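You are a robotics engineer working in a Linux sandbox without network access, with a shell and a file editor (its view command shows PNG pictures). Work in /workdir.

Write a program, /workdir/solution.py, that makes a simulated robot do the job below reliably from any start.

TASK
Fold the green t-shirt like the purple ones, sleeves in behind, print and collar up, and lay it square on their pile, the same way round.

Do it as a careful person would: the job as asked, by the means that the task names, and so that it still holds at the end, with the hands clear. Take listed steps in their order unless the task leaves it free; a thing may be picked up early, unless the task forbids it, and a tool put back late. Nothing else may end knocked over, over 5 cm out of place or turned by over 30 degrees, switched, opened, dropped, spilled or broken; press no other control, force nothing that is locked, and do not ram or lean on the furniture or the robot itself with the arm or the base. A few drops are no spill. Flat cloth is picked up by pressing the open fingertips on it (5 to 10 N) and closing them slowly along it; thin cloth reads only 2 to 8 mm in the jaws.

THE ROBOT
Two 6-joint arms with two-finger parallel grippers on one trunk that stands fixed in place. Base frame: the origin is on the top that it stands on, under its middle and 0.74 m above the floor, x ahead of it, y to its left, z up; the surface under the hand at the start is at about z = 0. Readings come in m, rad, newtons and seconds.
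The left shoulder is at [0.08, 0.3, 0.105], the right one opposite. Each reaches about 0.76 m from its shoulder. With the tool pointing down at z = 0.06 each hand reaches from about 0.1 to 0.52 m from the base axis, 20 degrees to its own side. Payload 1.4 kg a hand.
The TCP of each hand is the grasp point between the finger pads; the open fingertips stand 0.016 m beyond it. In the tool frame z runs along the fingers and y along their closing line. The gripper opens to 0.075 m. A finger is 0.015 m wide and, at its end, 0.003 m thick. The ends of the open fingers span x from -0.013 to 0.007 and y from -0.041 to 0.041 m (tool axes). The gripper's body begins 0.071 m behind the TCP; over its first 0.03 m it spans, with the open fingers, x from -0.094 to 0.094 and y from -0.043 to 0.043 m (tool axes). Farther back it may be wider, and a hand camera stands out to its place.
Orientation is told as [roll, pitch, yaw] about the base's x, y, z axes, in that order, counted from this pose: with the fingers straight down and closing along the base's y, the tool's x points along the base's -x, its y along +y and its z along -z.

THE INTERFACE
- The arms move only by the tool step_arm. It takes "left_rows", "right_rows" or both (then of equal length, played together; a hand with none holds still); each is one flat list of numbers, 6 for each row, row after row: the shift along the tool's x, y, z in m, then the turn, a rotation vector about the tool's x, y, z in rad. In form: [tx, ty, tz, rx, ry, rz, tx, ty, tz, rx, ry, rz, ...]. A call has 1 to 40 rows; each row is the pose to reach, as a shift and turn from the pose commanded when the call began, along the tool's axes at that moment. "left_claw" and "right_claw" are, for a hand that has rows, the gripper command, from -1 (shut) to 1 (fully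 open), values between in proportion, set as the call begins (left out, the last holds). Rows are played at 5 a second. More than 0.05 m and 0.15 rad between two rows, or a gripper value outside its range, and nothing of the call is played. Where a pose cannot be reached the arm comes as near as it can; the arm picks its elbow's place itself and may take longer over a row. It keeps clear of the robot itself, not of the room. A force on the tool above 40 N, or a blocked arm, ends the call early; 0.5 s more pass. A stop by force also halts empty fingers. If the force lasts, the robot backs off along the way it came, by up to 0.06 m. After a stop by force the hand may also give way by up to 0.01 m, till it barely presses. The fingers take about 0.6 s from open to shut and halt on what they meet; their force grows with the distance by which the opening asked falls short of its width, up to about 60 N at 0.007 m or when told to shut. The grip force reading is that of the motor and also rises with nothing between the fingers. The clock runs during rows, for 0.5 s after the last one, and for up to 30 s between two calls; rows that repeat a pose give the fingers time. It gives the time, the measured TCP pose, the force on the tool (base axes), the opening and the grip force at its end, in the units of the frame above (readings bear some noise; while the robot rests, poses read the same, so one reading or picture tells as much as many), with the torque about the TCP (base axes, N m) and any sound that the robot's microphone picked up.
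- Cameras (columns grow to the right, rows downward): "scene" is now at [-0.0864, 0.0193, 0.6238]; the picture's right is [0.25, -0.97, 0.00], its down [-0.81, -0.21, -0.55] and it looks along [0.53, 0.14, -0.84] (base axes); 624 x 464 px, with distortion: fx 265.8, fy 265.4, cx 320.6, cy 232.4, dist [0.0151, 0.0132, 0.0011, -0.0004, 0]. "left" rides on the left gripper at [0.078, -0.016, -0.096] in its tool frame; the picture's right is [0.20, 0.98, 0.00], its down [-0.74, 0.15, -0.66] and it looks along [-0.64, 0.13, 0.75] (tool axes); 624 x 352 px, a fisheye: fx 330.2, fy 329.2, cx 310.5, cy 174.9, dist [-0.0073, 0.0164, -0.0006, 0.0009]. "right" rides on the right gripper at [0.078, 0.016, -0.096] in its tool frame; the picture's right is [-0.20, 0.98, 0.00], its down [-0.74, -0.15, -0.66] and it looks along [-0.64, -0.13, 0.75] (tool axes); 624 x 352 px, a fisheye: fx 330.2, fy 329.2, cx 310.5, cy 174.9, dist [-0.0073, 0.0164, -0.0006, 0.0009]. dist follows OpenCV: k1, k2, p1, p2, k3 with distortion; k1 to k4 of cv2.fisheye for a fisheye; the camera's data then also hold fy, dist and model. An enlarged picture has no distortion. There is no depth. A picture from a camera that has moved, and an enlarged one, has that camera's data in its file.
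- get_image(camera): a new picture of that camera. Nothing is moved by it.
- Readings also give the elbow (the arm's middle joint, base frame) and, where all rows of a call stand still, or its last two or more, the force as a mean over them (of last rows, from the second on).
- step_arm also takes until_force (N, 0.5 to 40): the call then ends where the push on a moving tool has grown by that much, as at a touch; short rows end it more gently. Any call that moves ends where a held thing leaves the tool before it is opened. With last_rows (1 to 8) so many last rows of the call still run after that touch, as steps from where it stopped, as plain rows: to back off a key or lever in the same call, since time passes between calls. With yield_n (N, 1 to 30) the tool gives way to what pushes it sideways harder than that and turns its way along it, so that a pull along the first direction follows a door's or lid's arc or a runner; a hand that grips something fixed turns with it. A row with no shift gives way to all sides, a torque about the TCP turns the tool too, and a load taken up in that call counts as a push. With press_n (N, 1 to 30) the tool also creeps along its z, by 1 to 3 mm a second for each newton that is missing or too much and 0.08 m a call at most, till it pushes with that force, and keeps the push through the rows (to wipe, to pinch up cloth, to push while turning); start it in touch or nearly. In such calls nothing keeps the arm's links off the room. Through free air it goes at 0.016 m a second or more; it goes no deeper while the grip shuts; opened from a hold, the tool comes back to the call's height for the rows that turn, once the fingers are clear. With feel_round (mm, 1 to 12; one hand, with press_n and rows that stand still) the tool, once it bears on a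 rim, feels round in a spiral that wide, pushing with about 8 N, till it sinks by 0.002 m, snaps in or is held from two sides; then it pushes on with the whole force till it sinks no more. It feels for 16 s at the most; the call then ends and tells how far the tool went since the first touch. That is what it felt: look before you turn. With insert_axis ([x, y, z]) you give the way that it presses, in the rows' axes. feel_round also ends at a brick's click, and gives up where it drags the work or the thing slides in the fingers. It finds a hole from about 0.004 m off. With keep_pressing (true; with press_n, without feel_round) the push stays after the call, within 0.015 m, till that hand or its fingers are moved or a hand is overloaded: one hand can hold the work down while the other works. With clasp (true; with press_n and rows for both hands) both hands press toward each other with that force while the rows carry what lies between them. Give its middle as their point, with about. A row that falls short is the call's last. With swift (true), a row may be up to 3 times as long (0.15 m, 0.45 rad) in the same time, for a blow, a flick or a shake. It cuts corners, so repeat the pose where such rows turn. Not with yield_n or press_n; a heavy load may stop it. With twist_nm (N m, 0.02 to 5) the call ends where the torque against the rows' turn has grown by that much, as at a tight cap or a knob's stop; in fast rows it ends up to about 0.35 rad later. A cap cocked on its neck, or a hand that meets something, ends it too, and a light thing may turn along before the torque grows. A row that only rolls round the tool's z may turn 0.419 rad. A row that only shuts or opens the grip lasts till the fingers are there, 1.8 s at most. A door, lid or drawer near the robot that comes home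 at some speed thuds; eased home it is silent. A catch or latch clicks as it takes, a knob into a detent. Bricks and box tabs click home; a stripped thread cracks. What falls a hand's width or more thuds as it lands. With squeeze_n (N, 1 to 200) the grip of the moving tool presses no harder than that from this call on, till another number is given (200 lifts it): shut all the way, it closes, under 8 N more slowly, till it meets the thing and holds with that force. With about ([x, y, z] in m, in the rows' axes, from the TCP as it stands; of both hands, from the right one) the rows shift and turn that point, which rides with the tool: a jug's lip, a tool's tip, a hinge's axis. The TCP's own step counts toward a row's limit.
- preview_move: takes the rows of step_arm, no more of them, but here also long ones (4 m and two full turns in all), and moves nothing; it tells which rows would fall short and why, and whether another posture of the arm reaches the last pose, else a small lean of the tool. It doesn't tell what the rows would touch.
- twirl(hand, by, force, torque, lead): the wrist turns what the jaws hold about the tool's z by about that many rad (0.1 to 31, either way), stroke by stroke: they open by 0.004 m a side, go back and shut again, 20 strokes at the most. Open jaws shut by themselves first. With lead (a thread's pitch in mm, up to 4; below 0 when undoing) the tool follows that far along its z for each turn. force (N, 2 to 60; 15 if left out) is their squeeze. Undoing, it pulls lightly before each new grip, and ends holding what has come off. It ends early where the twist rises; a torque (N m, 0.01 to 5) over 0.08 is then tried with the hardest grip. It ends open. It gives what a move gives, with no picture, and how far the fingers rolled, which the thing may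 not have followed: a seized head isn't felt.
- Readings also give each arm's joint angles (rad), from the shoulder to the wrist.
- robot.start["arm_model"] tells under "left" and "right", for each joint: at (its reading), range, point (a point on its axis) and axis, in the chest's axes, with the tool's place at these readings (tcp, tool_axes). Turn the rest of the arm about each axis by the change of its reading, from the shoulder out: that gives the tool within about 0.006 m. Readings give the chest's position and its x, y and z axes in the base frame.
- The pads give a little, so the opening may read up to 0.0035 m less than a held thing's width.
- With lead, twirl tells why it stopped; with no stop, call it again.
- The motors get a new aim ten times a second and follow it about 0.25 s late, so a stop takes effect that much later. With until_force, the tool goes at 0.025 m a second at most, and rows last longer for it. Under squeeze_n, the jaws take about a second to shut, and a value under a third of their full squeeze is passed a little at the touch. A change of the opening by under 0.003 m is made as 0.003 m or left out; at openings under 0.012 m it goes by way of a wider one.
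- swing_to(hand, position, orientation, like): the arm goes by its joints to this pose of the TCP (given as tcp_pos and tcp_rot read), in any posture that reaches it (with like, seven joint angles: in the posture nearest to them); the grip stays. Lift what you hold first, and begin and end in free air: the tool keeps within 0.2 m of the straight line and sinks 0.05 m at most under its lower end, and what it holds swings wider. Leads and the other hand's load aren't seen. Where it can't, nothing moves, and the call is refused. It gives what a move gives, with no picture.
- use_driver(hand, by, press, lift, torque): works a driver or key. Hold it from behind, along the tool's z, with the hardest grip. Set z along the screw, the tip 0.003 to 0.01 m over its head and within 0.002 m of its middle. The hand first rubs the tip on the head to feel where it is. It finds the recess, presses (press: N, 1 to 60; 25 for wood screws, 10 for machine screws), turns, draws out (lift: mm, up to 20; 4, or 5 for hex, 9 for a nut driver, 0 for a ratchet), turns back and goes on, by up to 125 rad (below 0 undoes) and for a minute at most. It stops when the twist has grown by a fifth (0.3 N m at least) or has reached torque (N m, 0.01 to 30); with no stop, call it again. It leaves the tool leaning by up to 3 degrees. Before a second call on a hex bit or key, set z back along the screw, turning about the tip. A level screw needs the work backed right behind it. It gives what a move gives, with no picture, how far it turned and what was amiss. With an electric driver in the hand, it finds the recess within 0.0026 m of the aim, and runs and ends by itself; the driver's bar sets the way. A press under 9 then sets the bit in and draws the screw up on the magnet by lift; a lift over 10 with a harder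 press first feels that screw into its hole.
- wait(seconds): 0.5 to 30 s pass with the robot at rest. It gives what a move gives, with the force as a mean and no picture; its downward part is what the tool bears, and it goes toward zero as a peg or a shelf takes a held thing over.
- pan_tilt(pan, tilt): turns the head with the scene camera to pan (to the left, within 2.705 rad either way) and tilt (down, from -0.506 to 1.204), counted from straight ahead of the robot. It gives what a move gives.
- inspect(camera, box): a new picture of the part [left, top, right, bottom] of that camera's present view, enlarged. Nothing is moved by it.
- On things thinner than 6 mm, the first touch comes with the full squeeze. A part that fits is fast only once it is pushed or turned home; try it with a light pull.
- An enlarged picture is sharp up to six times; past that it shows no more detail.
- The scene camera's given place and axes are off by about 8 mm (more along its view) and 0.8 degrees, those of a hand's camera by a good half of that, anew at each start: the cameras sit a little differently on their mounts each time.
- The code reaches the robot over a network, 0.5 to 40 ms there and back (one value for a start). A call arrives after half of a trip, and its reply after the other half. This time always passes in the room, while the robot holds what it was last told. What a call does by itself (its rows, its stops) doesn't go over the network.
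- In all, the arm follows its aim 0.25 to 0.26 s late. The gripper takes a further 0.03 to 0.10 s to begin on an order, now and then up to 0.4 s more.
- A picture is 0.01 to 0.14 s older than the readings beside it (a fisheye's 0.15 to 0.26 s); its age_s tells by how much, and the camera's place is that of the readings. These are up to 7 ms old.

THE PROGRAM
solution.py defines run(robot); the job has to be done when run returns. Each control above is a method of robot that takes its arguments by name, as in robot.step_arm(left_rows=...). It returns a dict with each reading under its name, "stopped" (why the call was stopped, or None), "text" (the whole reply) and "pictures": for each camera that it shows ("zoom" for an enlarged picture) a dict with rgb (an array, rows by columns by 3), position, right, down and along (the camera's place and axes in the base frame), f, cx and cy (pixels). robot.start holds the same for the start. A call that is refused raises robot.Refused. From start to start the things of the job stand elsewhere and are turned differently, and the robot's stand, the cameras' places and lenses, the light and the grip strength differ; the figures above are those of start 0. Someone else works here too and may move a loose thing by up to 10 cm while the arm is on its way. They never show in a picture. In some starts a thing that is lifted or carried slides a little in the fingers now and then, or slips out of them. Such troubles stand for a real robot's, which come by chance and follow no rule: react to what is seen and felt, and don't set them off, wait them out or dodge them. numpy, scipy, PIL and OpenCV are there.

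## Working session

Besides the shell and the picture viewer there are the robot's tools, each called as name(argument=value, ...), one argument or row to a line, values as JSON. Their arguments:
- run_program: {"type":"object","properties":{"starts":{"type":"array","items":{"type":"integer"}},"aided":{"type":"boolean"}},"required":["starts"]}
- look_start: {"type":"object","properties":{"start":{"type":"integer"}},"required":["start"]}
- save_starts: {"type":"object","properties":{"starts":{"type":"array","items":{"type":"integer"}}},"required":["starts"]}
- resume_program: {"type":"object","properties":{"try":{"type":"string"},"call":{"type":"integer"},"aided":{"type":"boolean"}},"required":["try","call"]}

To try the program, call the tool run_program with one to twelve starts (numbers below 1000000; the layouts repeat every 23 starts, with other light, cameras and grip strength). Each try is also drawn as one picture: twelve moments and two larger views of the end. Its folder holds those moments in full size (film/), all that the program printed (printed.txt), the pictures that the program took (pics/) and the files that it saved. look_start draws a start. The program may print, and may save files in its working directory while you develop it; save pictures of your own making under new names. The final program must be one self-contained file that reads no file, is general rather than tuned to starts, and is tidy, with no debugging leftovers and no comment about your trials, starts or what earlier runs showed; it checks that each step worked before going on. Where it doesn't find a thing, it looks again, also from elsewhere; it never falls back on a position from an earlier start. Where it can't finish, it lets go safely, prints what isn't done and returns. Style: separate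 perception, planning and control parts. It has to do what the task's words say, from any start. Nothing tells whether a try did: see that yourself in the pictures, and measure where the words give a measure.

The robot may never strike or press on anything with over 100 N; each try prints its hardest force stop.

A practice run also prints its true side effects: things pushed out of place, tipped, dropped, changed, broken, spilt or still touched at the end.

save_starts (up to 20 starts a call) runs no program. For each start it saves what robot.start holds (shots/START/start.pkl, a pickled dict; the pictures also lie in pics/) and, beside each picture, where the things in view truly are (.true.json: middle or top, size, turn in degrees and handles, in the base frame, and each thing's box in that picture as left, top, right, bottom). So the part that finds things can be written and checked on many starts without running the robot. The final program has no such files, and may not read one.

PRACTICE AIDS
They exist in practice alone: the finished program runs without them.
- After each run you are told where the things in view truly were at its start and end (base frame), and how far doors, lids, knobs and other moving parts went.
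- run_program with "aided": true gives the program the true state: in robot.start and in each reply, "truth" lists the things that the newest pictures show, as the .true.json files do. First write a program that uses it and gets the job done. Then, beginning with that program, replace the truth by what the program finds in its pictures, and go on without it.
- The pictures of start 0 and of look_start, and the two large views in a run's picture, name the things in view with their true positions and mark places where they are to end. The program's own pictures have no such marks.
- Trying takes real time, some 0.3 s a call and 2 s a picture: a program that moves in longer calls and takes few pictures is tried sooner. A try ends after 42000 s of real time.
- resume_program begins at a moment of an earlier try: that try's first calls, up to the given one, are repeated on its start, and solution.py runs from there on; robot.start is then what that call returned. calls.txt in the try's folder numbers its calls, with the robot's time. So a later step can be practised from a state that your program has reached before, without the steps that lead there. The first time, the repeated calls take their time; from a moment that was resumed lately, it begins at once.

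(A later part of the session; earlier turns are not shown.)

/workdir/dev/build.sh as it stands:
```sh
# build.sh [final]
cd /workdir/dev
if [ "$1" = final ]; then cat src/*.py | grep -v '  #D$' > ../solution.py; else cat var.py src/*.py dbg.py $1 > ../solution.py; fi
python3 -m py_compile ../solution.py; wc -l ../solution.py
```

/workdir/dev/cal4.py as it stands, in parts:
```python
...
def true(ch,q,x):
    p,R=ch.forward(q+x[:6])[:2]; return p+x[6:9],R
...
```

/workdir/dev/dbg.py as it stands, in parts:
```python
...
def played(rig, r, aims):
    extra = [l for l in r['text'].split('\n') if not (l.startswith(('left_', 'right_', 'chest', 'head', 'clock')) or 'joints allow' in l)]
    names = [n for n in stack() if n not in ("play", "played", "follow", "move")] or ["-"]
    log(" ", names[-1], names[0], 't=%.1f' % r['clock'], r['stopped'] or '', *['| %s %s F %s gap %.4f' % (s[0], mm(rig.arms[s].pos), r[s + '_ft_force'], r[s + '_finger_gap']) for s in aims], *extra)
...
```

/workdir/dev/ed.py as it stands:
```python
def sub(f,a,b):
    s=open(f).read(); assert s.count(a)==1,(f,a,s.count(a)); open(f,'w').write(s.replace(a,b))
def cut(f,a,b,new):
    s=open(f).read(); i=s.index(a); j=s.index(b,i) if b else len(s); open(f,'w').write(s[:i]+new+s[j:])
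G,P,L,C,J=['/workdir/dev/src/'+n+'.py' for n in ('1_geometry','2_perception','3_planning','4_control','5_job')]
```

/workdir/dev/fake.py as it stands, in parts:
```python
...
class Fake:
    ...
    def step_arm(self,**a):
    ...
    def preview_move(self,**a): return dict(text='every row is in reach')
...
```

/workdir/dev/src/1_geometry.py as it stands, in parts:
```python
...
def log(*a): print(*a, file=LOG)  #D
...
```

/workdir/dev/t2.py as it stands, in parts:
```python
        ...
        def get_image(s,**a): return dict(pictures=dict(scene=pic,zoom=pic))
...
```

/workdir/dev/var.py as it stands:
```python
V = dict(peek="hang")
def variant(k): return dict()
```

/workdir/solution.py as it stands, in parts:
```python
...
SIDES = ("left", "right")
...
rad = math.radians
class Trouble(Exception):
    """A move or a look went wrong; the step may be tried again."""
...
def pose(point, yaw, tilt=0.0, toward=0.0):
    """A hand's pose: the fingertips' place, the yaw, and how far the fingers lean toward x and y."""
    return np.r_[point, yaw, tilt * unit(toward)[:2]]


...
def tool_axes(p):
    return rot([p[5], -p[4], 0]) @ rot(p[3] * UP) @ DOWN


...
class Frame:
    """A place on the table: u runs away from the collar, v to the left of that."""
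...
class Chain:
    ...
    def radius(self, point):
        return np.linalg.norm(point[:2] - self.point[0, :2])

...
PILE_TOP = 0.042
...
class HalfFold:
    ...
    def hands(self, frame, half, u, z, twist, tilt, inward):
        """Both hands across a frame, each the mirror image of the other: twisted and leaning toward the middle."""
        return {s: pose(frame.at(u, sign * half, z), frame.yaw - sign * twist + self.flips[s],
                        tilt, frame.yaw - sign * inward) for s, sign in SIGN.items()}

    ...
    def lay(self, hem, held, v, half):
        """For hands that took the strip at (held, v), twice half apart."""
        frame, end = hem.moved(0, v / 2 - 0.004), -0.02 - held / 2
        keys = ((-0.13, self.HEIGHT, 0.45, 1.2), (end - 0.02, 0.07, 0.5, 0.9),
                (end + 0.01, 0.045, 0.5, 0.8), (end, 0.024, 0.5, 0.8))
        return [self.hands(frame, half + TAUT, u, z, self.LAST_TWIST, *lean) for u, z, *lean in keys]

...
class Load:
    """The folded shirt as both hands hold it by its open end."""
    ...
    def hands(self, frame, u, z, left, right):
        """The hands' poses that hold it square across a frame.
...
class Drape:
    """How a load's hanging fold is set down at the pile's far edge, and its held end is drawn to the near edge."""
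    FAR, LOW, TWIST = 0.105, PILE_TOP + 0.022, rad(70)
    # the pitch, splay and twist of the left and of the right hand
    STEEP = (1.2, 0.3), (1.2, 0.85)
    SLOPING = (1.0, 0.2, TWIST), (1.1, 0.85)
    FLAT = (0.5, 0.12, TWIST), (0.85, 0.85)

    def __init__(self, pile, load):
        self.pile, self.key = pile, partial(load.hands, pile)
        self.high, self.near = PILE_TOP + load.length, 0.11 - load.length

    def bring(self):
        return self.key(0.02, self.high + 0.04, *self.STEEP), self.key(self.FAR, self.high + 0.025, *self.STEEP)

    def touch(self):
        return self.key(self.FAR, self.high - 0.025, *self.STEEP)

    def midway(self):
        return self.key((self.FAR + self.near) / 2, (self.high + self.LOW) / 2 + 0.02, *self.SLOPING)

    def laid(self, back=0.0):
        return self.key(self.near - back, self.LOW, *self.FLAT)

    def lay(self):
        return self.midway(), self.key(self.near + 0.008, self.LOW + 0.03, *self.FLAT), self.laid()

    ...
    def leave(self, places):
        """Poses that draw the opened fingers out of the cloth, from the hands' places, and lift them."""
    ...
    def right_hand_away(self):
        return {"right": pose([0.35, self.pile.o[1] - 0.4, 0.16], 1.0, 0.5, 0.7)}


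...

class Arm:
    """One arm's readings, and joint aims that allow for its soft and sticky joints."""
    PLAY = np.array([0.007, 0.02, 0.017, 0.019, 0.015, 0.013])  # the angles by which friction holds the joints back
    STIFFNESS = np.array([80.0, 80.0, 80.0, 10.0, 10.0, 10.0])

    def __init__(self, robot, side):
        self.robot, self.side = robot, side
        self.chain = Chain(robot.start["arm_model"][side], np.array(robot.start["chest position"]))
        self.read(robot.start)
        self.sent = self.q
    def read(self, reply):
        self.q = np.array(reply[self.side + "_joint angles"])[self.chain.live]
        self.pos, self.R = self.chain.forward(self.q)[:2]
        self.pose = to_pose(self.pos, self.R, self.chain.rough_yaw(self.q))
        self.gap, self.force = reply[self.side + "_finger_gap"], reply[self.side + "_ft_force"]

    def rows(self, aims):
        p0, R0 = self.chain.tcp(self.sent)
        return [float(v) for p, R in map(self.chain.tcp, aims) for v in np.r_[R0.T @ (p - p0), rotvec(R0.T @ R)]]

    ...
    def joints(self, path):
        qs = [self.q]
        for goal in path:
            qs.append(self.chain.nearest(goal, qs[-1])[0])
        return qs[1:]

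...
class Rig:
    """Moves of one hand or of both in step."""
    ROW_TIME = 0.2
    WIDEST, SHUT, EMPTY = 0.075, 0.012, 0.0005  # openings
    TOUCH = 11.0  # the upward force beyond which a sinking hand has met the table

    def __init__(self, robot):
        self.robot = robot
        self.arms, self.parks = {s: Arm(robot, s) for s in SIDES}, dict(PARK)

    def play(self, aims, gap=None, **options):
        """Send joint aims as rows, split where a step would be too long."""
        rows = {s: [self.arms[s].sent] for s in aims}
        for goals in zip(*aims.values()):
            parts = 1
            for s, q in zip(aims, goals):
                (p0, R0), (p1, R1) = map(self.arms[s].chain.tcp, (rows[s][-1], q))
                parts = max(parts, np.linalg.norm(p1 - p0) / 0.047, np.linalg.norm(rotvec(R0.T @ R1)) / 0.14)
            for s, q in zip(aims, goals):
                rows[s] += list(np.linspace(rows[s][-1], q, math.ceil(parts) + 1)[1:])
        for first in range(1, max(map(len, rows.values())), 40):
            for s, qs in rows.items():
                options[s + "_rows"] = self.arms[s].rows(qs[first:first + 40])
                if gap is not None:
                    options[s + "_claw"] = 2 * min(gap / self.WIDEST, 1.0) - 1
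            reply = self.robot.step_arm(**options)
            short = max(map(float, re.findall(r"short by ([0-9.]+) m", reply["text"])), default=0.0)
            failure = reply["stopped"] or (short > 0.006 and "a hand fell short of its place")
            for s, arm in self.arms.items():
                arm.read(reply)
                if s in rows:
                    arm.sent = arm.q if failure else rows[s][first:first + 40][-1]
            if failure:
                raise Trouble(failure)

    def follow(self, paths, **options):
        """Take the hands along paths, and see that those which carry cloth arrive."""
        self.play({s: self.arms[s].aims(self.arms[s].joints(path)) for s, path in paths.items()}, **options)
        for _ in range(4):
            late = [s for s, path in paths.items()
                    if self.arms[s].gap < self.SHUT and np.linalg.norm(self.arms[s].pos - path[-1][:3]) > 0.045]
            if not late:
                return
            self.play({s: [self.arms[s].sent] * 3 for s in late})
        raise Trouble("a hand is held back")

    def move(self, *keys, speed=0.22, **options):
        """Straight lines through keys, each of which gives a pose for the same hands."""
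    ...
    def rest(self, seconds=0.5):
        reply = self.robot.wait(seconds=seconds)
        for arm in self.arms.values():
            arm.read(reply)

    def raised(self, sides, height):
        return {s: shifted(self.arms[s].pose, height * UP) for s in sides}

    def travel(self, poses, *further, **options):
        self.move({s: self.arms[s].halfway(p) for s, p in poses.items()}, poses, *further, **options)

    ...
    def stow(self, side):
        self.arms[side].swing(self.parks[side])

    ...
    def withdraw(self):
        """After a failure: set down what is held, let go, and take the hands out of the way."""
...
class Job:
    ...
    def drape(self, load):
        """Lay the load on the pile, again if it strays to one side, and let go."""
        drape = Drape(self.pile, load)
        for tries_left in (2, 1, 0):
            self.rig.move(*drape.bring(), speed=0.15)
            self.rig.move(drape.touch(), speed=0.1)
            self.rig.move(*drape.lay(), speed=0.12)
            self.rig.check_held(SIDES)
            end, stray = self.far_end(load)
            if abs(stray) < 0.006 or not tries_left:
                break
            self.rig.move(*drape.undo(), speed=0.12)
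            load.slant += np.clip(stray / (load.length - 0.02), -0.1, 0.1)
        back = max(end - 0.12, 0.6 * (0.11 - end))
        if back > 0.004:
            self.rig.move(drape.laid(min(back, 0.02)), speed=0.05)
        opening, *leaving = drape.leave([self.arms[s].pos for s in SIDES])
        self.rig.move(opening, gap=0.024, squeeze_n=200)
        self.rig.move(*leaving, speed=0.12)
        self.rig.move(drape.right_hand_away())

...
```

```bash
cd /workdir/runs; grep -H -E 'out of reach' */log.txt | sed -E 's/\/log.txt: +/ /; s/\| [lr] \[[^]]*\] F \[[^]]*\] gap [0-9.-]+//g; s/hand out of reach, approached as far as the arm can//g; s/the arm would meet//g; s/\(1 is at the shoulder\)//g; s/ +/ /g' | grep -oE '^[0-9]+_start[0-9]+ [a-z_]+ [a-z_]*|(left|right) : row [0-9]+ \(row [^)]*\)' | paste -s -d' ' | sed -E 's/ ([0-9]{3}_start)/\n\1/g' | tail -42 | cut -c1-200; grep -ohE 'short by [0-9.]+ m and [0-9.]+ rad' */log.txt | awk '{print $3,$6}' | sort -n | head -24 | tr '\n' ';'
```

```text
008_start6 up t right : row 1 (row 1: joint 4 at its end ; short by 0.013 m and 0.017 rad)
008_start6 above t right : row 5 (row 5: the other arm; short by 0.026 m and 0.035 rad)
008_start6 corr t right : row 4 (row 4: joint 4 at its end ; short by 0.031 m and 0.087 rad)
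008_start6 down t right : row 1 (row 1: joint 4 at its end ; short by 0.044 m and 0.105 rad)
008_start7 above t left : row 8 (row 8: the other arm; short by 0.033 m and 0.035 rad)
008_start7 corr t left : row 4 (row 4: the other arm; short by 0.014 m and 0.017 rad)
008_start7 down t left : row 16 (row 16: the other arm; short by 0.004 m and 0.0 rad) right : row 2 (row 2: joint 4 at its end ; short by 0.02 m and 0.035 rad)
008_start7 up t right : row 1 (row 1: joint 4 at its end ; short by 0.013 m and 0.017 rad)
008_start7 above t right : row 4 (row 4: the other arm; short by 0.018 m and 0.035 rad)
008_start7 corr t right : row 4 (row 4: joint 4 at its end ; short by 0.03 m and 0.07 rad)
009_start0 above t left : row 4 (row 4: the other arm; short by 0.024 m and 0.017 rad)
009_start1 above t right : row 5 (row 5: the other arm; short by 0.009 m and 0.0 rad)
009_start2 above t right : row 3 (row 3: the other arm; short by 0.007 m and 0.0 rad)
009_start3 above t left : row 9 (row 9: the robot's body; short by 0.015 m and 0.0 rad)
009_start4 above t left : row 1 (row 1: the other arm; short by 0.017 m and 0.017 rad) right : row 1 (row 1: the other arm; short by 0.011 m and 0.0 rad)
009_start6 above t left : row 1 (row 1: the other arm; short by 0.004 m and 0.0 rad) left : row 19 (row 19: the robot's body; short by 0.019 m and 0.0 rad) right : row 19 (row 19: the robot's body; sh
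013_start6 up t left : row 2 (row 2: the robot's body; short by 0.019 m and 0.017 rad) right : row 2 (row 2: the robot's body; short by 0.006 m and 0.017 rad) right : row 14 (row 14: the other arm; sh
015_start7 up t right : row 6 (row 6: the other arm; short by 0.011 m and 0.017 rad) left : row 1 (row 1: the other arm; short by 0.012 m and 0.017 rad) right : row 1 (row 1: the other arm; short by 0
022_start29 withdraw let_go left : row 1 (row 1: the arm can't take that pose from this posture; short by 0.0 m and 0.052 rad)
023_start31 fold_in_half land left : row 2 (row 2: the robot's body; short by 0.004 m and 0.017 rad)
023_start31 withdraw let_go right : row 1 (row 1: the arm can't take that pose from this posture; short by 0.0 m and 0.052 rad)
023_start35 withdraw let_go left : row 1 (row 1: the arm can't take that pose from this posture; short by 0.0 m and 0.07 rad)
026_start27 fold_in_half land right : row 2 (row 2: the robot's body; short by 0.013 m and 0.07 rad)
026_start27 fold_in_half land right : row 2 (row 2: the robot's body; short by 0.005 m and 0.017 rad)
026_start37 fold_in_half land right : row 2 (row 2: the robot's body; short by 0.007 m and 0.035 rad)
031_start28 survey survey left : row 1 (row 1: the arm can't take that pose from this posture; short by 0.0 m and 0.07 rad)
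031_start28 survey survey left : row 11 (row 11: joint 4 at its end ; short by 0.015 m and 0.122 rad)
032_start27 fold_in_half land right : row 2 (row 2: the robot's body; short by 0.011 m and 0.052 rad)
032_start37 fold_in_half land right : row 2 (row 2: the robot's body; short by 0.005 m and 0.017 rad)
036_start41 fold_in_half approach left : row 8 (row 8: the other arm; short by 0.014 m and 0.0 rad)
036_start41 fold_in_half approach left : row 6 (row 6: the other arm; short by 0.01 m and 0.035 rad)
064_start1022 turn_round slide left : row 2 (row 2: the other arm; short by 0.017 m and 0.017 rad)
064_start1022 withdraw rise left : row 1 (row 1: the other arm; short by 0.017 m and 0.017 rad)
064_start1022 turn_round slide left : row 3 (row 3: the other arm; short by 0.018 m and 0.035 rad)
064_start1022 lay_on_pile land left : row 3 (row 3: the other arm; short by 0.004 m and 0.017 rad)
064_start1022 lay_on_pile shut left : row 1 (row 1: the other arm; short by 0.013 m and 0.017 rad)
064_start1022 lay_on_pile land left : row 3 (row 3: the other arm; short by 0.025 m and 0.087 rad)
064_start1022 lay_on_pile shut left : row 1 (row 1: the other arm; short by 0.005 m and 0.0 rad)
065_start1045 turn_round slide left : row 3 (row 3: the other arm; short by 0.015 m and 0.017 rad)
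065_start1045 withdraw rise left : row 3 (row 3: the other arm; short by 0.005 m and 0.017 rad)
068_start1091 turn_round slide left : row 3 (row 3: the other arm; short by 0.014 m and 0.017 rad)
068_start1091 withdraw rise left : row 1 (row 1: the other arm; short by 0.018 m and 0.017 rad)
0.0 0.052;0.0 0.052;0.0 0.052;0.0 0.052;0.0 0.07;0.0 0.07;0.0 0.07;0.0 0.07;0.0 0.087;0.0 0.087;0.003 0.0;0.003 0.017;0.004 0.0;0.004 0.0;0.004 0.017;0.004 0.017;0.005 0.0;0.005 0.0;0.005 0.0;0.005 0.0;0.005 0.017;0.005 0.017;0.005 0.017;0.006 0.017;
```

```bash
cd /workdir/dev; cat > e20.py <<'E'

def extra(r): return [l for l in r['text'].split('\n') if not (l.startswith(('left_', 'right_', 'chest', 'head', 'clock')) or 'joints allow' in l)]
def run(robot):
    rig = Rig(robot); arms = rig.arms
    for s in SIDES: rig.stow(s)
    print({s: a.chain.range.round(2).tolist() for s, a in arms.items()})
    class Pk: length, width = 0.234, 0.207
    pile = Frame(np.array([0.362, 0.417]), rad(-3))
    load = Load(arms["right"].chain, Pk, -0.075, 0.0, 0.075); load.slant = 0.19
    d = Drape(pile, load)
    rig.move({"left": pose([0.3, 0.3, 0.25], -1.0, 0.3, -1), "right": pose([0.3, 0.0, 0.25], 1.2, 0.5, 1.0)})
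    rig.move(*d.bring(), speed=0.15); rig.move(*d.lay(), speed=0.12)
    print({s: (a.pos.round(3), a.q.round(2)) for s, a in arms.items()})
    for du in (0.01, 0, -0.01, -0.02, -0.03):
        keys = d.leave([arms[s].pos + du * pile.u for s in SIDES])
        aims = {s: arms[s].aims(arms[s].joints([k[s] for k in keys])) for s in SIDES}
        r = robot.preview_move(**{s + "_rows": arms[s].rows(aims[s]) for s in SIDES})
        print(du, np.round(aims["left"][1], 2), np.round(aims["right"][1], 2), r["text"][:300])
    rig.move(rig.raised(SIDES, 0.1)); rig.move(d.right_hand_away())
    for s in SIDES: rig.stow(s)
    a, b = arms["right"], arms["left"]
    for joint, by in ((5, 0.02), (5, 0.06), (3, 0.03), (3, 0.1)):
        rig.stow("right"); rig.stow("left")
        rig.move({"right": pose([0.4, -0.3, 0.25], 0, 0.3, 0)})
        q = a.sent.copy(); q[joint] = a.chain.range[joint, 1] - 0.03; rig.play({"right": [q]}); rig.rest()
        t = robot.wait(seconds=0.5)
        far = q.copy(); far[joint] += 0.03 + by; home = q.copy(); home[joint] -= 0.1
        r = robot.step_arm(right_rows=a.rows([q, far, q, home, home, home, home, home]), left_rows=[v for k in range(8) for v in (0, 0, -0.01 * (k + 1), 0, 0, 0)])
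        print(joint, by, "dt %.1f" % (r["clock"] - t["clock"]), r["stopped"], extra(r), np.round(np.array(r["right_joint angles"]) - t["right_joint angles"], 3), np.round(np.array(r["left_tcp_pos"]) - t["left_tcp_pos"], 3))
        r = robot.step_arm(right_rows=[0] * 12, left_rows=[0] * 12)
        print("   still", extra(r), np.round(np.array(r["right_joint angles"]) - t["right_joint angles"], 3), np.round(np.array(r["left_tcp_pos"]) - t["left_tcp_pos"], 3))
    print([k for k in r if not k.startswith(("left_", "right_"))])
E
cat old/final084.py e20.py > ../solution.py
```

```text
(no output)
```

run_program(
  starts=[3020],
  aided=true,
)

```text
start 3020: the program ran to its end; ended at 60 s after 46 calls; force stops 0; side effects: none; picture: runs/086_start3020/film.png
truly, at the start (base frame, m): green t-shirt middle [0.304, 0.017, 0.002], its own corners (two of the hem, then the upper outer ends) [[0.573, 0.187, 0.002], [0.555, -0.177, 0.003], [0.164, -0.251, 0.003], [0.191, 0.298, 0.003]], the middle of its top edge [0.081, 0.028, 0.002], 100% lying open; folded purple t-shirt middle [0.362, 0.417, 0.031], turned 87.0 degrees; folded purple t-shirt middle [0.356, 0.411, 0.01], turned 84.0 degrees
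truly, at the end (base frame, m): green t-shirt middle [0.304, 0.017, 0.002], its own corners (two of the hem, then the upper outer ends) [[0.573, 0.187, 0.002], [0.555, -0.177, 0.003], [0.164, -0.251, 0.003], [0.191, 0.298, 0.003]], the middle of its top edge [0.081, 0.028, 0.002], 100% lying open; folded purple t-shirt middle [0.362, 0.419, 0.031], turned 86.0 degrees; folded purple t-shirt middle [0.356, 0.412, 0.01], turned 83.0 degrees
14  0.23  1.8  -0.5 ] every row is in reach
0 [-0.78 -0.09  2.09  1.07  1.38 -1.99] [ 1.39  0.83  1.15  0.23  1.81 -0.49] every row is in reach
-0.01 [-0.8  -0.12  2.11  1.08  1.39 -1.99] [ 1.41  0.83  1.16  0.23  1.83 -0.48] right hand would fall short: row 2, 3, 4 (row 2: the arm would meet the other arm; short by 0.032 m and 0.227 rad; another posture of the arm reaches the last pose)
-0.02 [-0.82 -0.14  2.13  1.08  1.4  -1.99] [ 1.43  0.82  1.16  0.23  1.84 -0.47] right hand would fall short: row 1, 2, 3, 4 (row 1: the arm would meet the other arm; short by 0.004 m and 0.017 rad; another posture of the arm reaches the last pose)
-0.03 [-0.84 -0.16  2.15  1.09  1.42 -1.99] [ 1.45  0.82  1.17  0.23  1.86 -0.46] left hand would fall short: row 4 (row 4: the arm would meet the other arm; short by 0.039 m and 0.07 rad; another posture of the arm reaches the last pose)
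right hand would fall short: row 1, 2, 3, 4 (row 1: the arm would meet the other arm; short by 0.015 m and 0.035 rad; no clear posture reaches 
5 0.02 dt 1.9 None ['left hand out of reach, approached as far as the arm can: row 7 (row 7: joint 4 at its end (1 is at the shoulder); short by 0.009 m and 0.0 rad)'] [ 0.     0.     0.     0.     0.     0.    -0.063] [-0.011 -0.01   0.06 ]
   still [] [ 0.     0.     0.     0.     0.     0.    -0.063] [-0.011 -0.011  0.06 ]
5 0.06 dt 0.9 None ['right hand out of reach, approached as far as the arm can: row 2 (row 2: joint 4, 6 at its end (1 is at the shoulder); short by 0.002 m and 0.052 rad)'] [0.    0.    0.    0.    0.    0.    0.026] [0.001 0.    0.01 ]
   still [] [-0.001  0.     0.     0.     0.     0.     0.028] [-0.    -0.001  0.01 ]
3 0.03 dt 0.9 None ['right hand out of reach, approached as far as the arm can: row 2 (row 2: joint 4 at its end (1 is at the shoulder); short by 0.005 m and 0.035 rad)'] [0.    0.    0.    0.    0.019 0.    0.   ] [0.002 0.001 0.011]
   still [] [0.    0.    0.    0.    0.024 0.    0.   ] [ 0.   -0.    0.01]
3 0.1 dt 1.0 None ['right hand out of reach, approached as far as the arm can: row 2 (row 2: joint 4 at its end (1 is at the shoulder); short by 0.02 m and 0.087 rad)'] [0.    0.    0.    0.002 0.025 0.001 0.001] [0.001 0.    0.01 ]
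   still [] [0.    0.    0.    0.002 0.032 0.001 0.   ] [-0.001 -0.001  0.01 ]
['stopped', 'text', 'clock', "left joints allow a turn about the tool's z of", "right joints allow a turn about the tool's z of", 'chest position', 'chest axes', 'head pan, tilt', 'truth', 'pictures']
```

```bash
cd /workdir/dev; python3 - <<'E'
import json,glob
seen={}
for f in glob.glob('../shots/*/pics/*scene.true.json')+glob.glob('../shots/*/*scene.true.json'):
    s=int(f.split('/')[2]); T=json.load(open(f)); T=T if isinstance(T,list) else T.get('things',T)
    p=[t for t in T if 'purple' in t['name']]
    if p: seen[s%23]=(p[0]['centre'][:2],p[0]['yaw']-90)
for k,v in sorted(seen.items(),key=lambda kv:kv[1][0][0]): print(k,v,end='; ')
E
cat > e21.py <<'E'

def run(robot):
    rig = Rig(robot); arms = rig.arms
    for s in SIDES: rig.stow(s)
    class Pk: length, width = 0.234, 0.207
    rig.move({"left": pose([0.35, 0.4, 0.25], -1.0, 0.3, -1), "right": pose([0.35, 0.1, 0.25], 1.2, 0.5, 1.0)})
    for x, y, yaw in ((0.362, 0.417, -3), (0.379, 0.356, -7), (0.38, 0.33, 8), (0.36, 0.46, 5), (0.37, 0.25, 0)):
        pile = Frame(np.array([x, y]), rad(yaw))
        load = Load(arms["right"].chain, Pk, -0.075, 0.0, 0.075); load.slant = 0.19
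        d = Drape(pile, load); out = []
        for pitch, h in ((0.85, 0), (0.7, 0), (0.55, 0), (0.4, 0), (0.55, 0.08), (0.4, 0.08)):
            lo, hi = -0.02, 0.14
            for _ in range(6):
                back = (lo + hi) / 2
                keys = [d.midway(), d.key(d.near - back, d.LOW + h, (pitch - 0.35, 0.12, d.TWIST), (pitch, 0.85))]
                aims = {s: arms[s].joints([k[s] for k in keys]) for s in SIDES}
                if "fall short" in robot.preview_move(**{s + "_rows": arms[s].rows(aims[s]) for s in SIDES})["text"]: hi = back
                else: lo = back
            p = keys[1]["right"]
            out.append("%.2f/%.2f: %d %s" % (pitch, h, lo * 1000, [round(1000 * arms["left"].chain.radius(p[:3] - L * tool_axes(p)[:, 2])) for L in (0, 0.1, 0.16, 0.22)]))
        print(x, y, *out)
E
cat old/final084.py e21.py > ../solution.py
```

```text
7 ([0.362, 0.417], -3.0); 10 ([0.367, 0.058], 23.0); 4 ([0.379, 0.356], -7.0); 14 ([0.387, 0.357], 12.0); 18 ([0.392, 0.434], 0.0); 2 ([0.393, 0.363], -1.0); 8 ([0.396, 0.414], 0.0); 12 ([0.402, 0.392], 22.0); 22 ([0.407, 0.423], 3.0); 1 ([0.408, 0.405], 9.0); 17 ([0.415, 0.347], 0.0); 21 ([0.416, 0.365], -5.0); 13 ([0.431, 0.39], -2.0); 20 ([0.431, 0.41], -10.0); 3 ([0.432, 0.361], -7.0); 11 ([0.433, 0.299], 10.0); 9 ([0.444, 0.38], -1.0); 19 ([0.456, 0.347], -11.0); 0 ([0.46, 0.408], -1.0); 5 ([0.461, 0.394], -2.0); 15 ([0.465, 0.418], -12.0); 16 ([0.467, 0.372], -8.0); 6 ([0.489, 0.35], -4.0); 
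```

run_program(
  starts=[3020],
  aided=true,
)

```text
start 3020: the program ran to its end; ended at 13 s after 183 calls; force stops 0; side effects: none; picture: runs/087_start3020/film.png
truly, at the start (base frame, m): green t-shirt middle [0.304, 0.017, 0.002], its own corners (two of the hem, then the upper outer ends) [[0.573, 0.187, 0.002], [0.555, -0.177, 0.003], [0.164, -0.251, 0.003], [0.191, 0.298, 0.003]], the middle of its top edge [0.081, 0.028, 0.002], 100% lying open; folded purple t-shirt middle [0.362, 0.417, 0.031], turned 87.0 degrees; folded purple t-shirt middle [0.356, 0.411, 0.01], turned 84.0 degrees
truly, at the end (base frame, m): green t-shirt middle [0.304, 0.017, 0.002], its own corners (two of the hem, then the upper outer ends) [[0.573, 0.187, 0.002], [0.555, -0.177, 0.003], [0.164, -0.251, 0.003], [0.191, 0.298, 0.003]], the middle of its top edge [0.081, 0.028, 0.002], 100% lying open; folded purple t-shirt middle [0.362, 0.417, 0.031], turned 87.0 degrees; folded purple t-shirt middle [0.356, 0.411, 0.01], turned 84.0 degrees
0.362 0.417 0.85/0.00: 15 [188, 133, 122, 134] 0.70/0.00: 25 [179, 130, 123, 137] 0.55/0.00: 35 [169, 128, 125, 141] 0.40/0.00: 45 [160, 127, 129, 147] 0.55/0.08: 42 [167, 126, 123, 140] 0.40/0.08: 60 [148, 115, 119, 139]
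0.379 0.356 0.85/0.00: 17 [196, 158, 157, 174] 0.70/0.00: 27 [186, 155, 158, 176] 0.55/0.00: 40 [171, 149, 156, 178] 0.40/0.00: 50 [161, 147, 159, 183] 0.55/0.08: 75 [139, 120, 134, 163] 0.40/0.08: 75 [139, 128, 143, 171]
0.38 0.33 0.85/0.00: 105 [150, 183, 218, 260] 0.70/0.00: 117 [142, 182, 218, 260] 0.55/0.00: 132 [132, 179, 218, 261] 0.40/0.00: 137 [128, 180, 220, 262] 0.55/0.08: 137 [130, 179, 218, 260] 0.40/0.08: 137 [130, 181, 220, 262]
0.36 0.46 0.85/0.00: 35 [186, 130, 119, 132] 0.70/0.00: 42 [181, 132, 125, 137] 0.55/0.00: 52 [172, 130, 127, 142] 0.40/0.00: 62 [162, 129, 130, 148] 0.55/0.08: 75 [151, 109, 109, 130] 0.40/0.08: 75 [151, 117, 120, 140]
0.37 0.25 0.85/0.00: 82 [184, 220, 255, 296] 0.70/0.00: 92 [177, 219, 256, 296] 0.55/0.00: 105 [167, 217, 255, 297] 0.40/0.00: 122 [158, 215, 255, 297] 0.55/0.08: 137 [152, 210, 251, 295] 0.40/0.08: 137 [152, 212, 253, 296]
```

```bash
cd /workdir/dev; python3 - <<'E'
from ed import *
cut(C,'''        for first in range(1, max(map(len, rows.values())), 40):''','''    def follow(self''','''        done, count, short = 0, max(map(len, rows.values())) - 1, np.zeros(2)
        while done < count:
            for s, qs in rows.items():
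                options[s + "_rows"] = self.arms[s].rows(qs[done + 1:][:self.MOST_ROWS])
                if gap is not None:
                    options[s + "_claw"] = 2 * min(gap / self.WIDEST, 1.0) - 1
            reply = self.robot.step_arm(**options)
            misses = shortfalls(reply)
            done += int(min(self.MOST_ROWS, count - done, *misses[:, 0]))  # a row that falls short is its call's last
            short += misses[:, 1:].sum(axis=0)
            failure = reply["stopped"] or (any(short > (0.006, 0.06)) and "a hand fell short of its place")
            for s, arm in self.arms.items():
                arm.read(reply)
                if s in rows:
                    arm.sent = arm.q if failure else rows[s][done]
            played(self, reply, aims)  #D
            if failure:
                raise Trouble(failure)

    def reaches(self, keys):
        aims = {s: arm.aims(arm.joints([key[s] for key in keys])) for s, arm in self.arms.items()}
        reply = self.robot.preview_move(**{s + "_rows": self.arms[s].rows(qs) for s, qs in aims.items()})
        log("REACHES", reply["text"][:300])  #D
        return "fall short" not in reply["text"]

''')
sub(C,'''    ROW_TIME = 0.2
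''','''    ROW_TIME, MOST_ROWS = 0.2, 40
''')
sub(C,'''class Arm:
''','''def shortfalls(reply):
    """For each hand that fell short in a move: the row's number, and the distance and angle that were missing."""
    found = re.findall(r"row (\\d+):[^;]*; short by ([\\d.]+) m and ([\\d.]+) rad", reply["text"])
    return np.array(found, float).reshape(-1, 3)


class Arm:
''')
cut(L,'''    FLAT = (0.5, 0.12, TWIST), (0.85, 0.85)''','''    def bring(self)''','''    LAST_PITCHES = 0.85, 0.7, 0.55  # of the right hand; the less, the farther its wrist keeps from the left arm's foot

    def __init__(self, pile, load, last_pitch):
        self.pile, self.key = pile, partial(load.hands, pile)
        self.high, self.near = PILE_TOP + load.length, 0.11 - load.length
        self.flat = (0.5, 0.12, self.TWIST), (last_pitch, 0.85)

    def whole_way(self):
        places = [self.laid(0.01)[s][:3] for s in SIDES]
        return *self.bring(), self.touch(), *self.lay(), *self.leave(places)

''')
s=open(L).read().replace('self.FLAT','self.flat'); open(L,'w').write(s)
sub(J,'''        drape = Drape(self.pile, load)
        for tries_left in (2, 1, 0):
''','''        drapes = [Drape(self.pile, load, pitch) for pitch in Drape.LAST_PITCHES]
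        for tries_left in (2, 1, 0):
            drape = next((d for d in drapes if self.rig.reaches(d.whole_way())), drapes[0])
''')
sub(J,'''        back = max(end - 0.12, 0.6 * (0.11 - end))
        if back > 0.004:
            self.rig.move(drape.laid(min(back, 0.02)), speed=0.05)
''','''        back = min(max(end - 0.12, 0.6 * (0.11 - end)), 0.02)
        if back > 0.004 and self.rig.reaches([drape.laid(back)]):
            self.rig.move(drape.laid(back), speed=0.05)
''')
E
grep -ohE 'out of reach[^)]*\)[^)]*\)?' ../runs/*/log.txt | python3 -c "
import sys,re
L=sys.stdin.read().split('\n')[:-1]
print(len(L), sum(bool(re.findall(r'row (\d+):[^;]*; short by ([\d.]+) m and ([\d.]+) rad',l)) for l in L))"
bash build.sh final; awk 'length>120' ../solution.py
cat > e22.py <<'E'

def run(robot):
    rig = Rig(robot); arms = rig.arms
    for s in SIDES: rig.stow(s)
    class Pk: length, width = 0.234, 0.207
    piles = {7:(0.362,0.417,-3),10:(0.367,0.058,23),4:(0.379,0.356,-7),14:(0.387,0.357,12),18:(0.392,0.434,0),2:(0.393,0.363,-1),8:(0.396,0.414,0),12:(0.402,0.392,22),22:(0.407,0.423,3),1:(0.408,0.405,9),17:(0.415,0.347,0),21:(0.416,0.365,-5),13:(0.431,0.39,-2),20:(0.431,0.41,-10),3:(0.432,0.361,-7),11:(0.433,0.299,10),9:(0.444,0.38,-1),19:(0.456,0.347,-11),0:(0.46,0.408,-1),5:(0.461,0.394,-2),15:(0.465,0.418,-12),16:(0.467,0.372,-8),6:(0.489,0.35,-4)}
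    load = Load(arms["right"].chain, Pk, -0.075, 0.0, 0.075)
    hang = load.hands(Frame(np.array([0.255, 0.0]), 0), 0.17, PILE_TOP + load.length + 0.04, (0.6, 0.25), (0.6, 0.55))
    rig.travel({"right": hang["right"]}); rig.travel({"left": hang["left"]})
    out = []
    for k, (x, y, yaw) in piles.items():
        o = ""
        for load.slant in (-0.05, 0.065, 0.22):
            o += "".join("+" if rig.reaches(Drape(Frame(np.array([x, y]), rad(yaw)), load, p).whole_way()) else "-" for p in Drape.LAST_PITCHES) + " "
        out.append("%d %s" % (k, o))
    print(*out)
    load.slant = 0.19
    d = Drape(Frame(np.array([0.362, 0.417]), rad(-3)), load, 0.55)
    rig.move(*d.bring(), speed=0.15); rig.move(*d.lay(), speed=0.12)
    for k in d.leave([arms[s].pos for s in SIDES]):
        rig.move(k, gap=0.024); print({s: (a.pos.round(3).tolist(), a.force) for s, a in arms.items()}); robot.get_image(camera="scene")
    for du in (0.004, 0.007, 0.012):
        d = Drape(Frame(np.array([0.362 - du, 0.417]), rad(-3)), load, 0.85)
        try:
            rig.move(*d.bring(), speed=0.15); rig.move(*d.lay(), speed=0.12)
            rig.move(*d.leave([arms[s].pos for s in SIDES]), speed=0.12)
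            print(du, {s: a.pos.round(3).tolist() for s, a in arms.items()})
        except Trouble as e:
            print(du, e, {s: a.pos.round(3).tolist() for s, a in arms.items()}); rig.withdraw(); print({s: a.pos.round(3).tolist() for s, a in arms.items()}); break
E
cat e22.py >> ../solution.py
```

```text
106 106
1401 ../solution.py
```

run_program(
  starts=[3020],
  aided=true,
)

```text
start 3020: the program ran to its end; ended at 73 s after 232 calls; force stops 0; side effects: none; picture: runs/088_start3020/film.png
truly, at the start (base frame, m): green t-shirt middle [0.304, 0.017, 0.002], its own corners (two of the hem, then the upper outer ends) [[0.573, 0.187, 0.002], [0.555, -0.177, 0.003], [0.164, -0.251, 0.003], [0.191, 0.298, 0.003]], the middle of its top edge [0.081, 0.028, 0.002], 100% lying open; folded purple t-shirt middle [0.362, 0.417, 0.031], turned 87.0 degrees; folded purple t-shirt middle [0.356, 0.411, 0.01], turned 84.0 degrees
truly, at the end (base frame, m): green t-shirt middle [0.304, 0.017, 0.002], its own corners (two of the hem, then the upper outer ends) [[0.573, 0.187, 0.002], [0.555, -0.177, 0.003], [0.164, -0.251, 0.003], [0.191, 0.298, 0.003]], the middle of its top edge [0.081, 0.028, 0.002], 100% lying open; folded purple t-shirt middle [0.376, 0.421, 0.031], turned 88.0 degrees; folded purple t-shirt middle [0.359, 0.412, 0.01], turned 85.0 degrees
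7 +++ -++ --+  10 +++ +++ +++  4 +++ +++ -++  14 +++ +++ +++  18 +++ +++ +++  2 +++ +++ +++  8 +++ +++ +++  12 +++ +++ +++  22 +++ +++ +++  1 +++ +++ +++  17 +++ +++ +++  21 +++ +++ +++  13 +++ +++ +++  20 +++ +++ +++  3 +++ +++ +++  11 +++ +++ +++  9 +++ +++ +++  19 +++ +++ +++  0 +++ +++ +++  5 +++ +++ +++  15 +++ +++ +++  16 +++ +++ +++  6 +++ +++ +++ 
{'left': ([0.294, 0.495, 0.065], [2.4, 6.5, 0.8]), 'right': ([0.26, 0.333, 0.051], [3.4, 16.9, 0.5])}
{'left': ([0.262, 0.497, 0.063], [-5.1, -4.0, -3.7]), 'right': ([0.23, 0.318, 0.057], [2.2, 14.7, 0.2])}
{'left': ([0.257, 0.502, 0.093], [-4.3, -2.5, -3.1]), 'right': ([0.221, 0.316, 0.082], [-0.4, 0.6, -4.3])}
{'left': ([0.26, 0.503, 0.146], [2.6, -1.6, -4.2]), 'right': ([0.227, 0.324, 0.165], [-2.9, -16.5, -3.3])}
0.004 {'left': [0.252, 0.5, 0.143], 'right': [0.218, 0.324, 0.139]}
0.007 a hand fell short of its place {'left': [0.276, 0.493, 0.061], 'right': [0.23, 0.329, 0.055]}
{'left': [0.302, 0.501, 0.16], 'right': [0.338, -0.388, 0.119]}
```

```bash
cd /workdir/dev; cp old/final084.py ../solution.py; ls ../runs/088_start3020/pics ../runs/088_start3020/film; grep -v preview ../runs/088_start3020/calls.txt | awk '{printf "%s:%s:%s ", $1,$2,substr($4,1,5)}'; for f in ../runs/088_start3020/pics/*scene.true.json; do python3 -c "
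import json,sys
T=json.load(open('$f')); T=T if isinstance(T,list) else T.get('things',T)
print([t['centre'] for t in T if 'purple' in t['name']])"; done
```

```text
../runs/088_start3020/film:
00_0s.png
01_7s.png
02_17s.png
03_22s.png
04_32s.png
05_41s.png
06_47s.png
07_48s.png
08_56s.png
09_62s.png
10_73s.png
11_73s.png

../runs/088_start3020/pics:
000_left.json
000_left.png
000_right.json
000_right.png
000_scene.json
000_scene.png
222_scene.json
222_scene.png
224_scene.json
224_scene.png
226_scene.json
226_scene.png
228_scene.json
228_scene.png
1:1.2:swing 2:2.2:swing 3:6.6:step_ 4:11.2:step_ 212:41.2:step_ 213:44.7:step_ 214:46.0:step_ 215:46.0:get_i 216:47.2:step_ 217:47.2:get_i 218:48.0:step_ 219:48.0:get_i 220:48.9:step_ 221:49.0:get_i 222:52.5:step_ 223:55.9:step_ 224:58.5:step_ 225:62.2:step_ 226:65.8:step_ 227:66.8:step_ 228:67.6:step_ 229:68.7:step_ 230:70.1:step_ 231:71.9:swing 232:73.3:swing Traceback (most recent call last):
  File "<string>", line 3, in <module>
    T=json.load(open('../runs/088_start3020/pics/*scene.true.json')); T=T if isinstance(T,list) else T.get('things',T)
                ~~~~^^^^^^^^^^^^^^^^^^^^^^^^^^^^^^^^^^^^^^^^^^^^^^^
FileNotFoundError: [Errno 2] No such file or directory: '../runs/088_start3020/pics/*scene.true.json'
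```

View /workdir/runs/088_start3020/film.png

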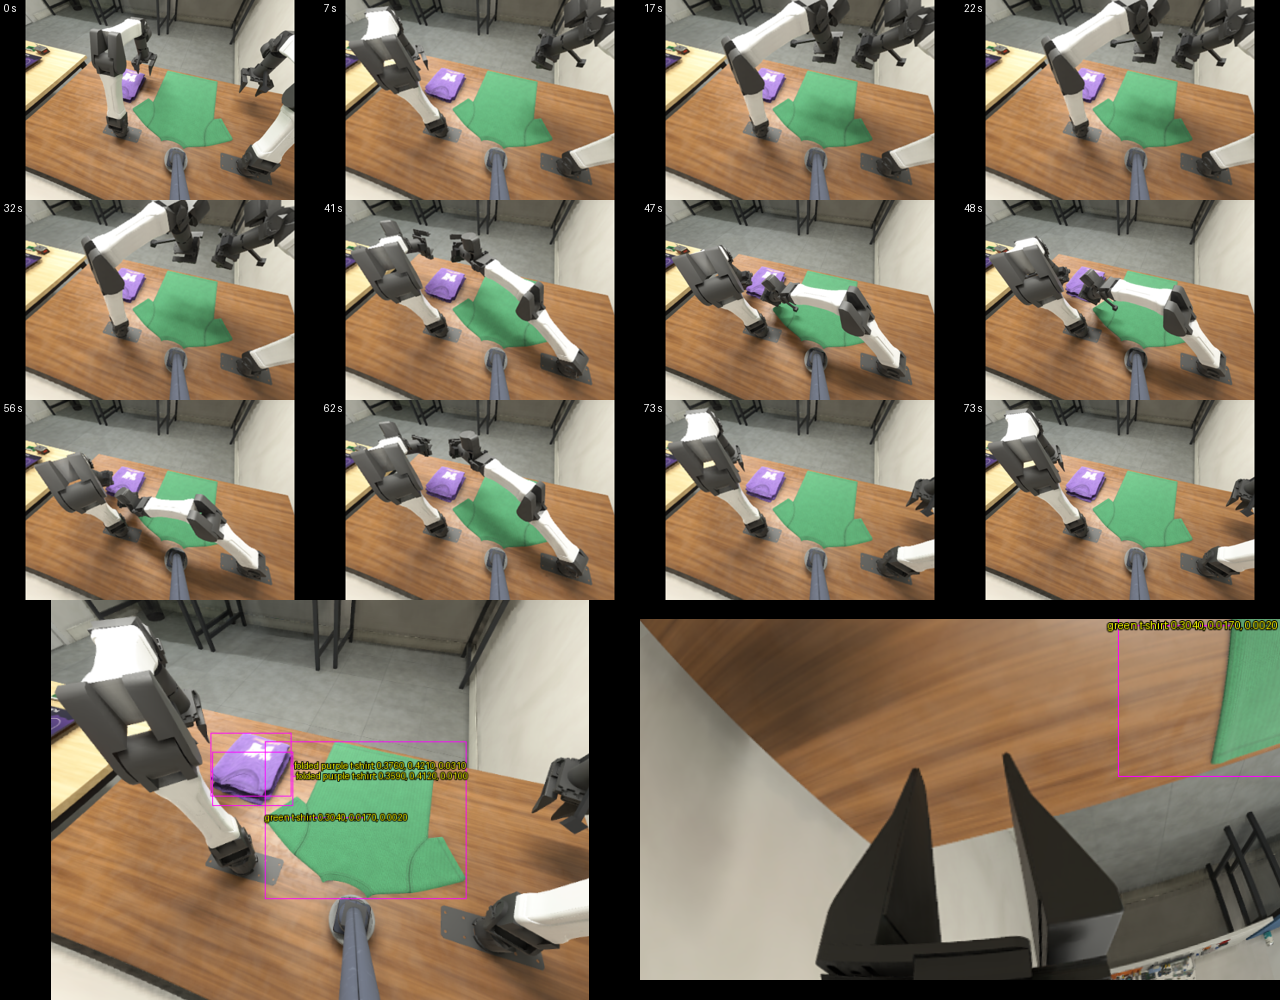

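```bash
cd /workdir/dev; python3 - <<'E'
import cv2,numpy as np
ims=[]
for f in ('01_7s','05_41s','06_47s','07_48s','09_62s','10_73s'):
    im=cv2.imread('../runs/088_start3020/film/%s.png'%f)[120:240,190:340]
    im=cv2.resize(im,None,fx=2.7,fy=2.7,interpolation=cv2.INTER_CUBIC)
    for y in (35,210): cv2.line(im,(0,y),(500,y),(0,255,255),1)
    cv2.putText(im,f,(4,14),0,0.5,(0,255,255),1); ims.append(im)
cv2.imwrite('../pics/m.png',np.vstack([np.hstack(ims[:3]),np.hstack(ims[3:])]))
E
```

```text
(no output)
```

View /workdir/pics/m.png

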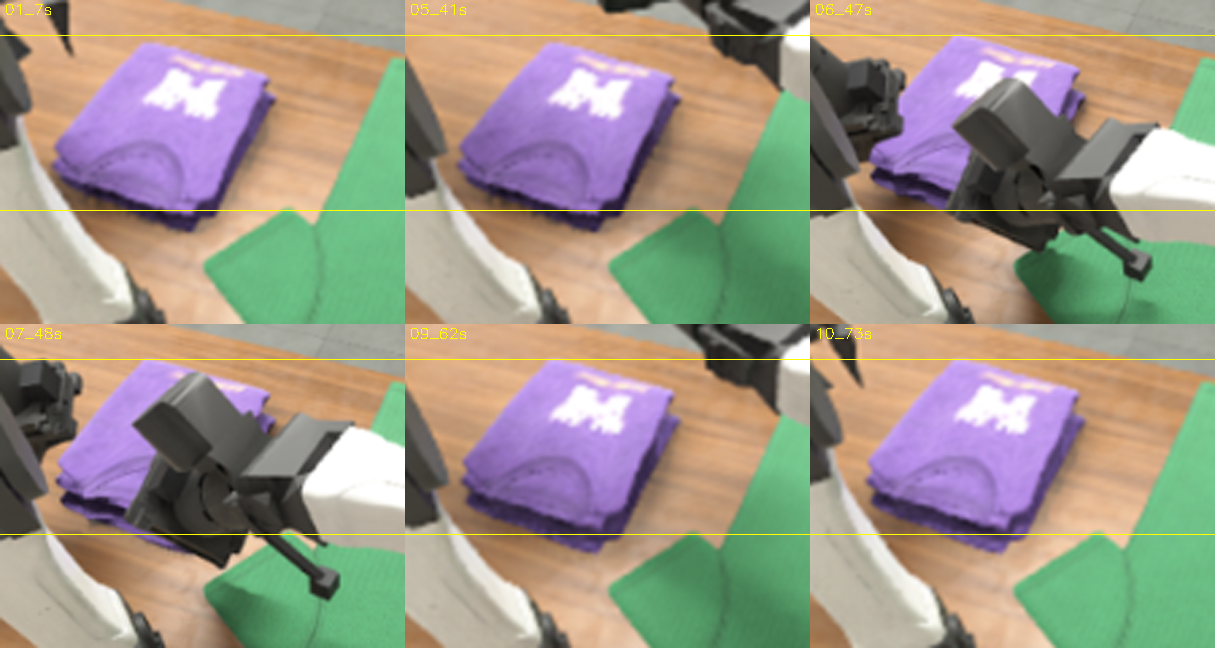

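```bash
cd /workdir/dev; bash build.sh final; awk 'length>120' ../solution.py; grep -nE '[^.]log\(|V\[|#D|truth|open\(|peek|overhead' ../solution.py; diff old/final084.py ../solution.py; cp ../solution.py old/final089.py; rm -rf old/src089; cp -r src old/src089; md5sum ../solution.py
```

```text
1401 ../solution.py
830c830
<     FLAT = (0.5, 0.12, TWIST), (0.85, 0.85)
---
>     LAST_PITCHES = 0.85, 0.7, 0.55  # of the right hand; the less, the farther its wrist keeps from the left arm's foot
832c832
<     def __init__(self, pile, load):
---
>     def __init__(self, pile, load, last_pitch):
834a835,839
>         self.flat = (0.5, 0.12, self.TWIST), (last_pitch, 0.85)
> 
>     def whole_way(self):
>         places = [self.laid(0.01)[s][:3] for s in SIDES]
>         return *self.bring(), self.touch(), *self.lay(), *self.leave(places)
846c851
<         return self.key(self.near - back, self.LOW, *self.FLAT)
---
>         return self.key(self.near - back, self.LOW, *self.flat)
849c854
<         return self.midway(), self.key(self.near + 0.008, self.LOW + 0.03, *self.FLAT), self.laid()
---
>         return self.midway(), self.key(self.near + 0.008, self.LOW + 0.03, *self.flat), self.laid()
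861c866
<                          for s, point, (pitch, *rest) in zip(SIDES, (left, right), self.FLAT)})
---
>                          for s, point, (pitch, *rest) in zip(SIDES, (left, right), self.flat)})
869a875,880
> def shortfalls(reply):
>     """For each hand that fell short in a move: the row's number, and the distance and angle that were missing."""
>     found = re.findall(r"row (\d+):[^;]*; short by ([\d.]+) m and ([\d.]+) rad", reply["text"])
>     return np.array(found, float).reshape(-1, 3)
> 
> 
936c947
<     ROW_TIME = 0.2
---
>     ROW_TIME, MOST_ROWS = 0.2, 40
954c965,966
<         for first in range(1, max(map(len, rows.values())), 40):
---
>         done, count, short = 0, max(map(len, rows.values())) - 1, np.zeros(2)
>         while done < count:
956c968
<                 options[s + "_rows"] = self.arms[s].rows(qs[first:first + 40])
---
>                 options[s + "_rows"] = self.arms[s].rows(qs[done + 1:][:self.MOST_ROWS])
960,961c972,975
<             short = max(map(float, re.findall(r"short by ([0-9.]+) m", reply["text"])), default=0.0)
<             failure = reply["stopped"] or (short > 0.006 and "a hand fell short of its place")
---
>             misses = shortfalls(reply)
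>             done += int(min(self.MOST_ROWS, count - done, *misses[:, 0]))  # a row that falls short is its call's last
>             short += misses[:, 1:].sum(axis=0)
>             failure = reply["stopped"] or (any(short > (0.006, 0.06)) and "a hand fell short of its place")
965c979
<                     arm.sent = arm.q if failure else rows[s][first:first + 40][-1]
---
>                     arm.sent = arm.q if failure else rows[s][done]
968a983,987
>     def reaches(self, keys):
>         aims = {s: arm.aims(arm.joints([key[s] for key in keys])) for s, arm in self.arms.items()}
>         reply = self.robot.preview_move(**{s + "_rows": self.arms[s].rows(qs) for s, qs in aims.items()})
>         return "fall short" not in reply["text"]
> 
1321c1340
<         drape = Drape(self.pile, load)
---
>         drapes = [Drape(self.pile, load, pitch) for pitch in Drape.LAST_PITCHES]
1322a1342
>             drape = next((d for d in drapes if self.rig.reaches(d.whole_way())), drapes[0])
1332,1334c1352,1354
<         back = max(end - 0.12, 0.6 * (0.11 - end))
<         if back > 0.004:
<             self.rig.move(drape.laid(min(back, 0.02)), speed=0.05)
---
>         back = min(max(end - 0.12, 0.6 * (0.11 - end)), 0.02)
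>         if back > 0.004 and self.rig.reaches([drape.laid(back)]):
>             self.rig.move(drape.laid(back), speed=0.05)
d5136813d9dc503e55ccf44b83f709fb  ../solution.py
```

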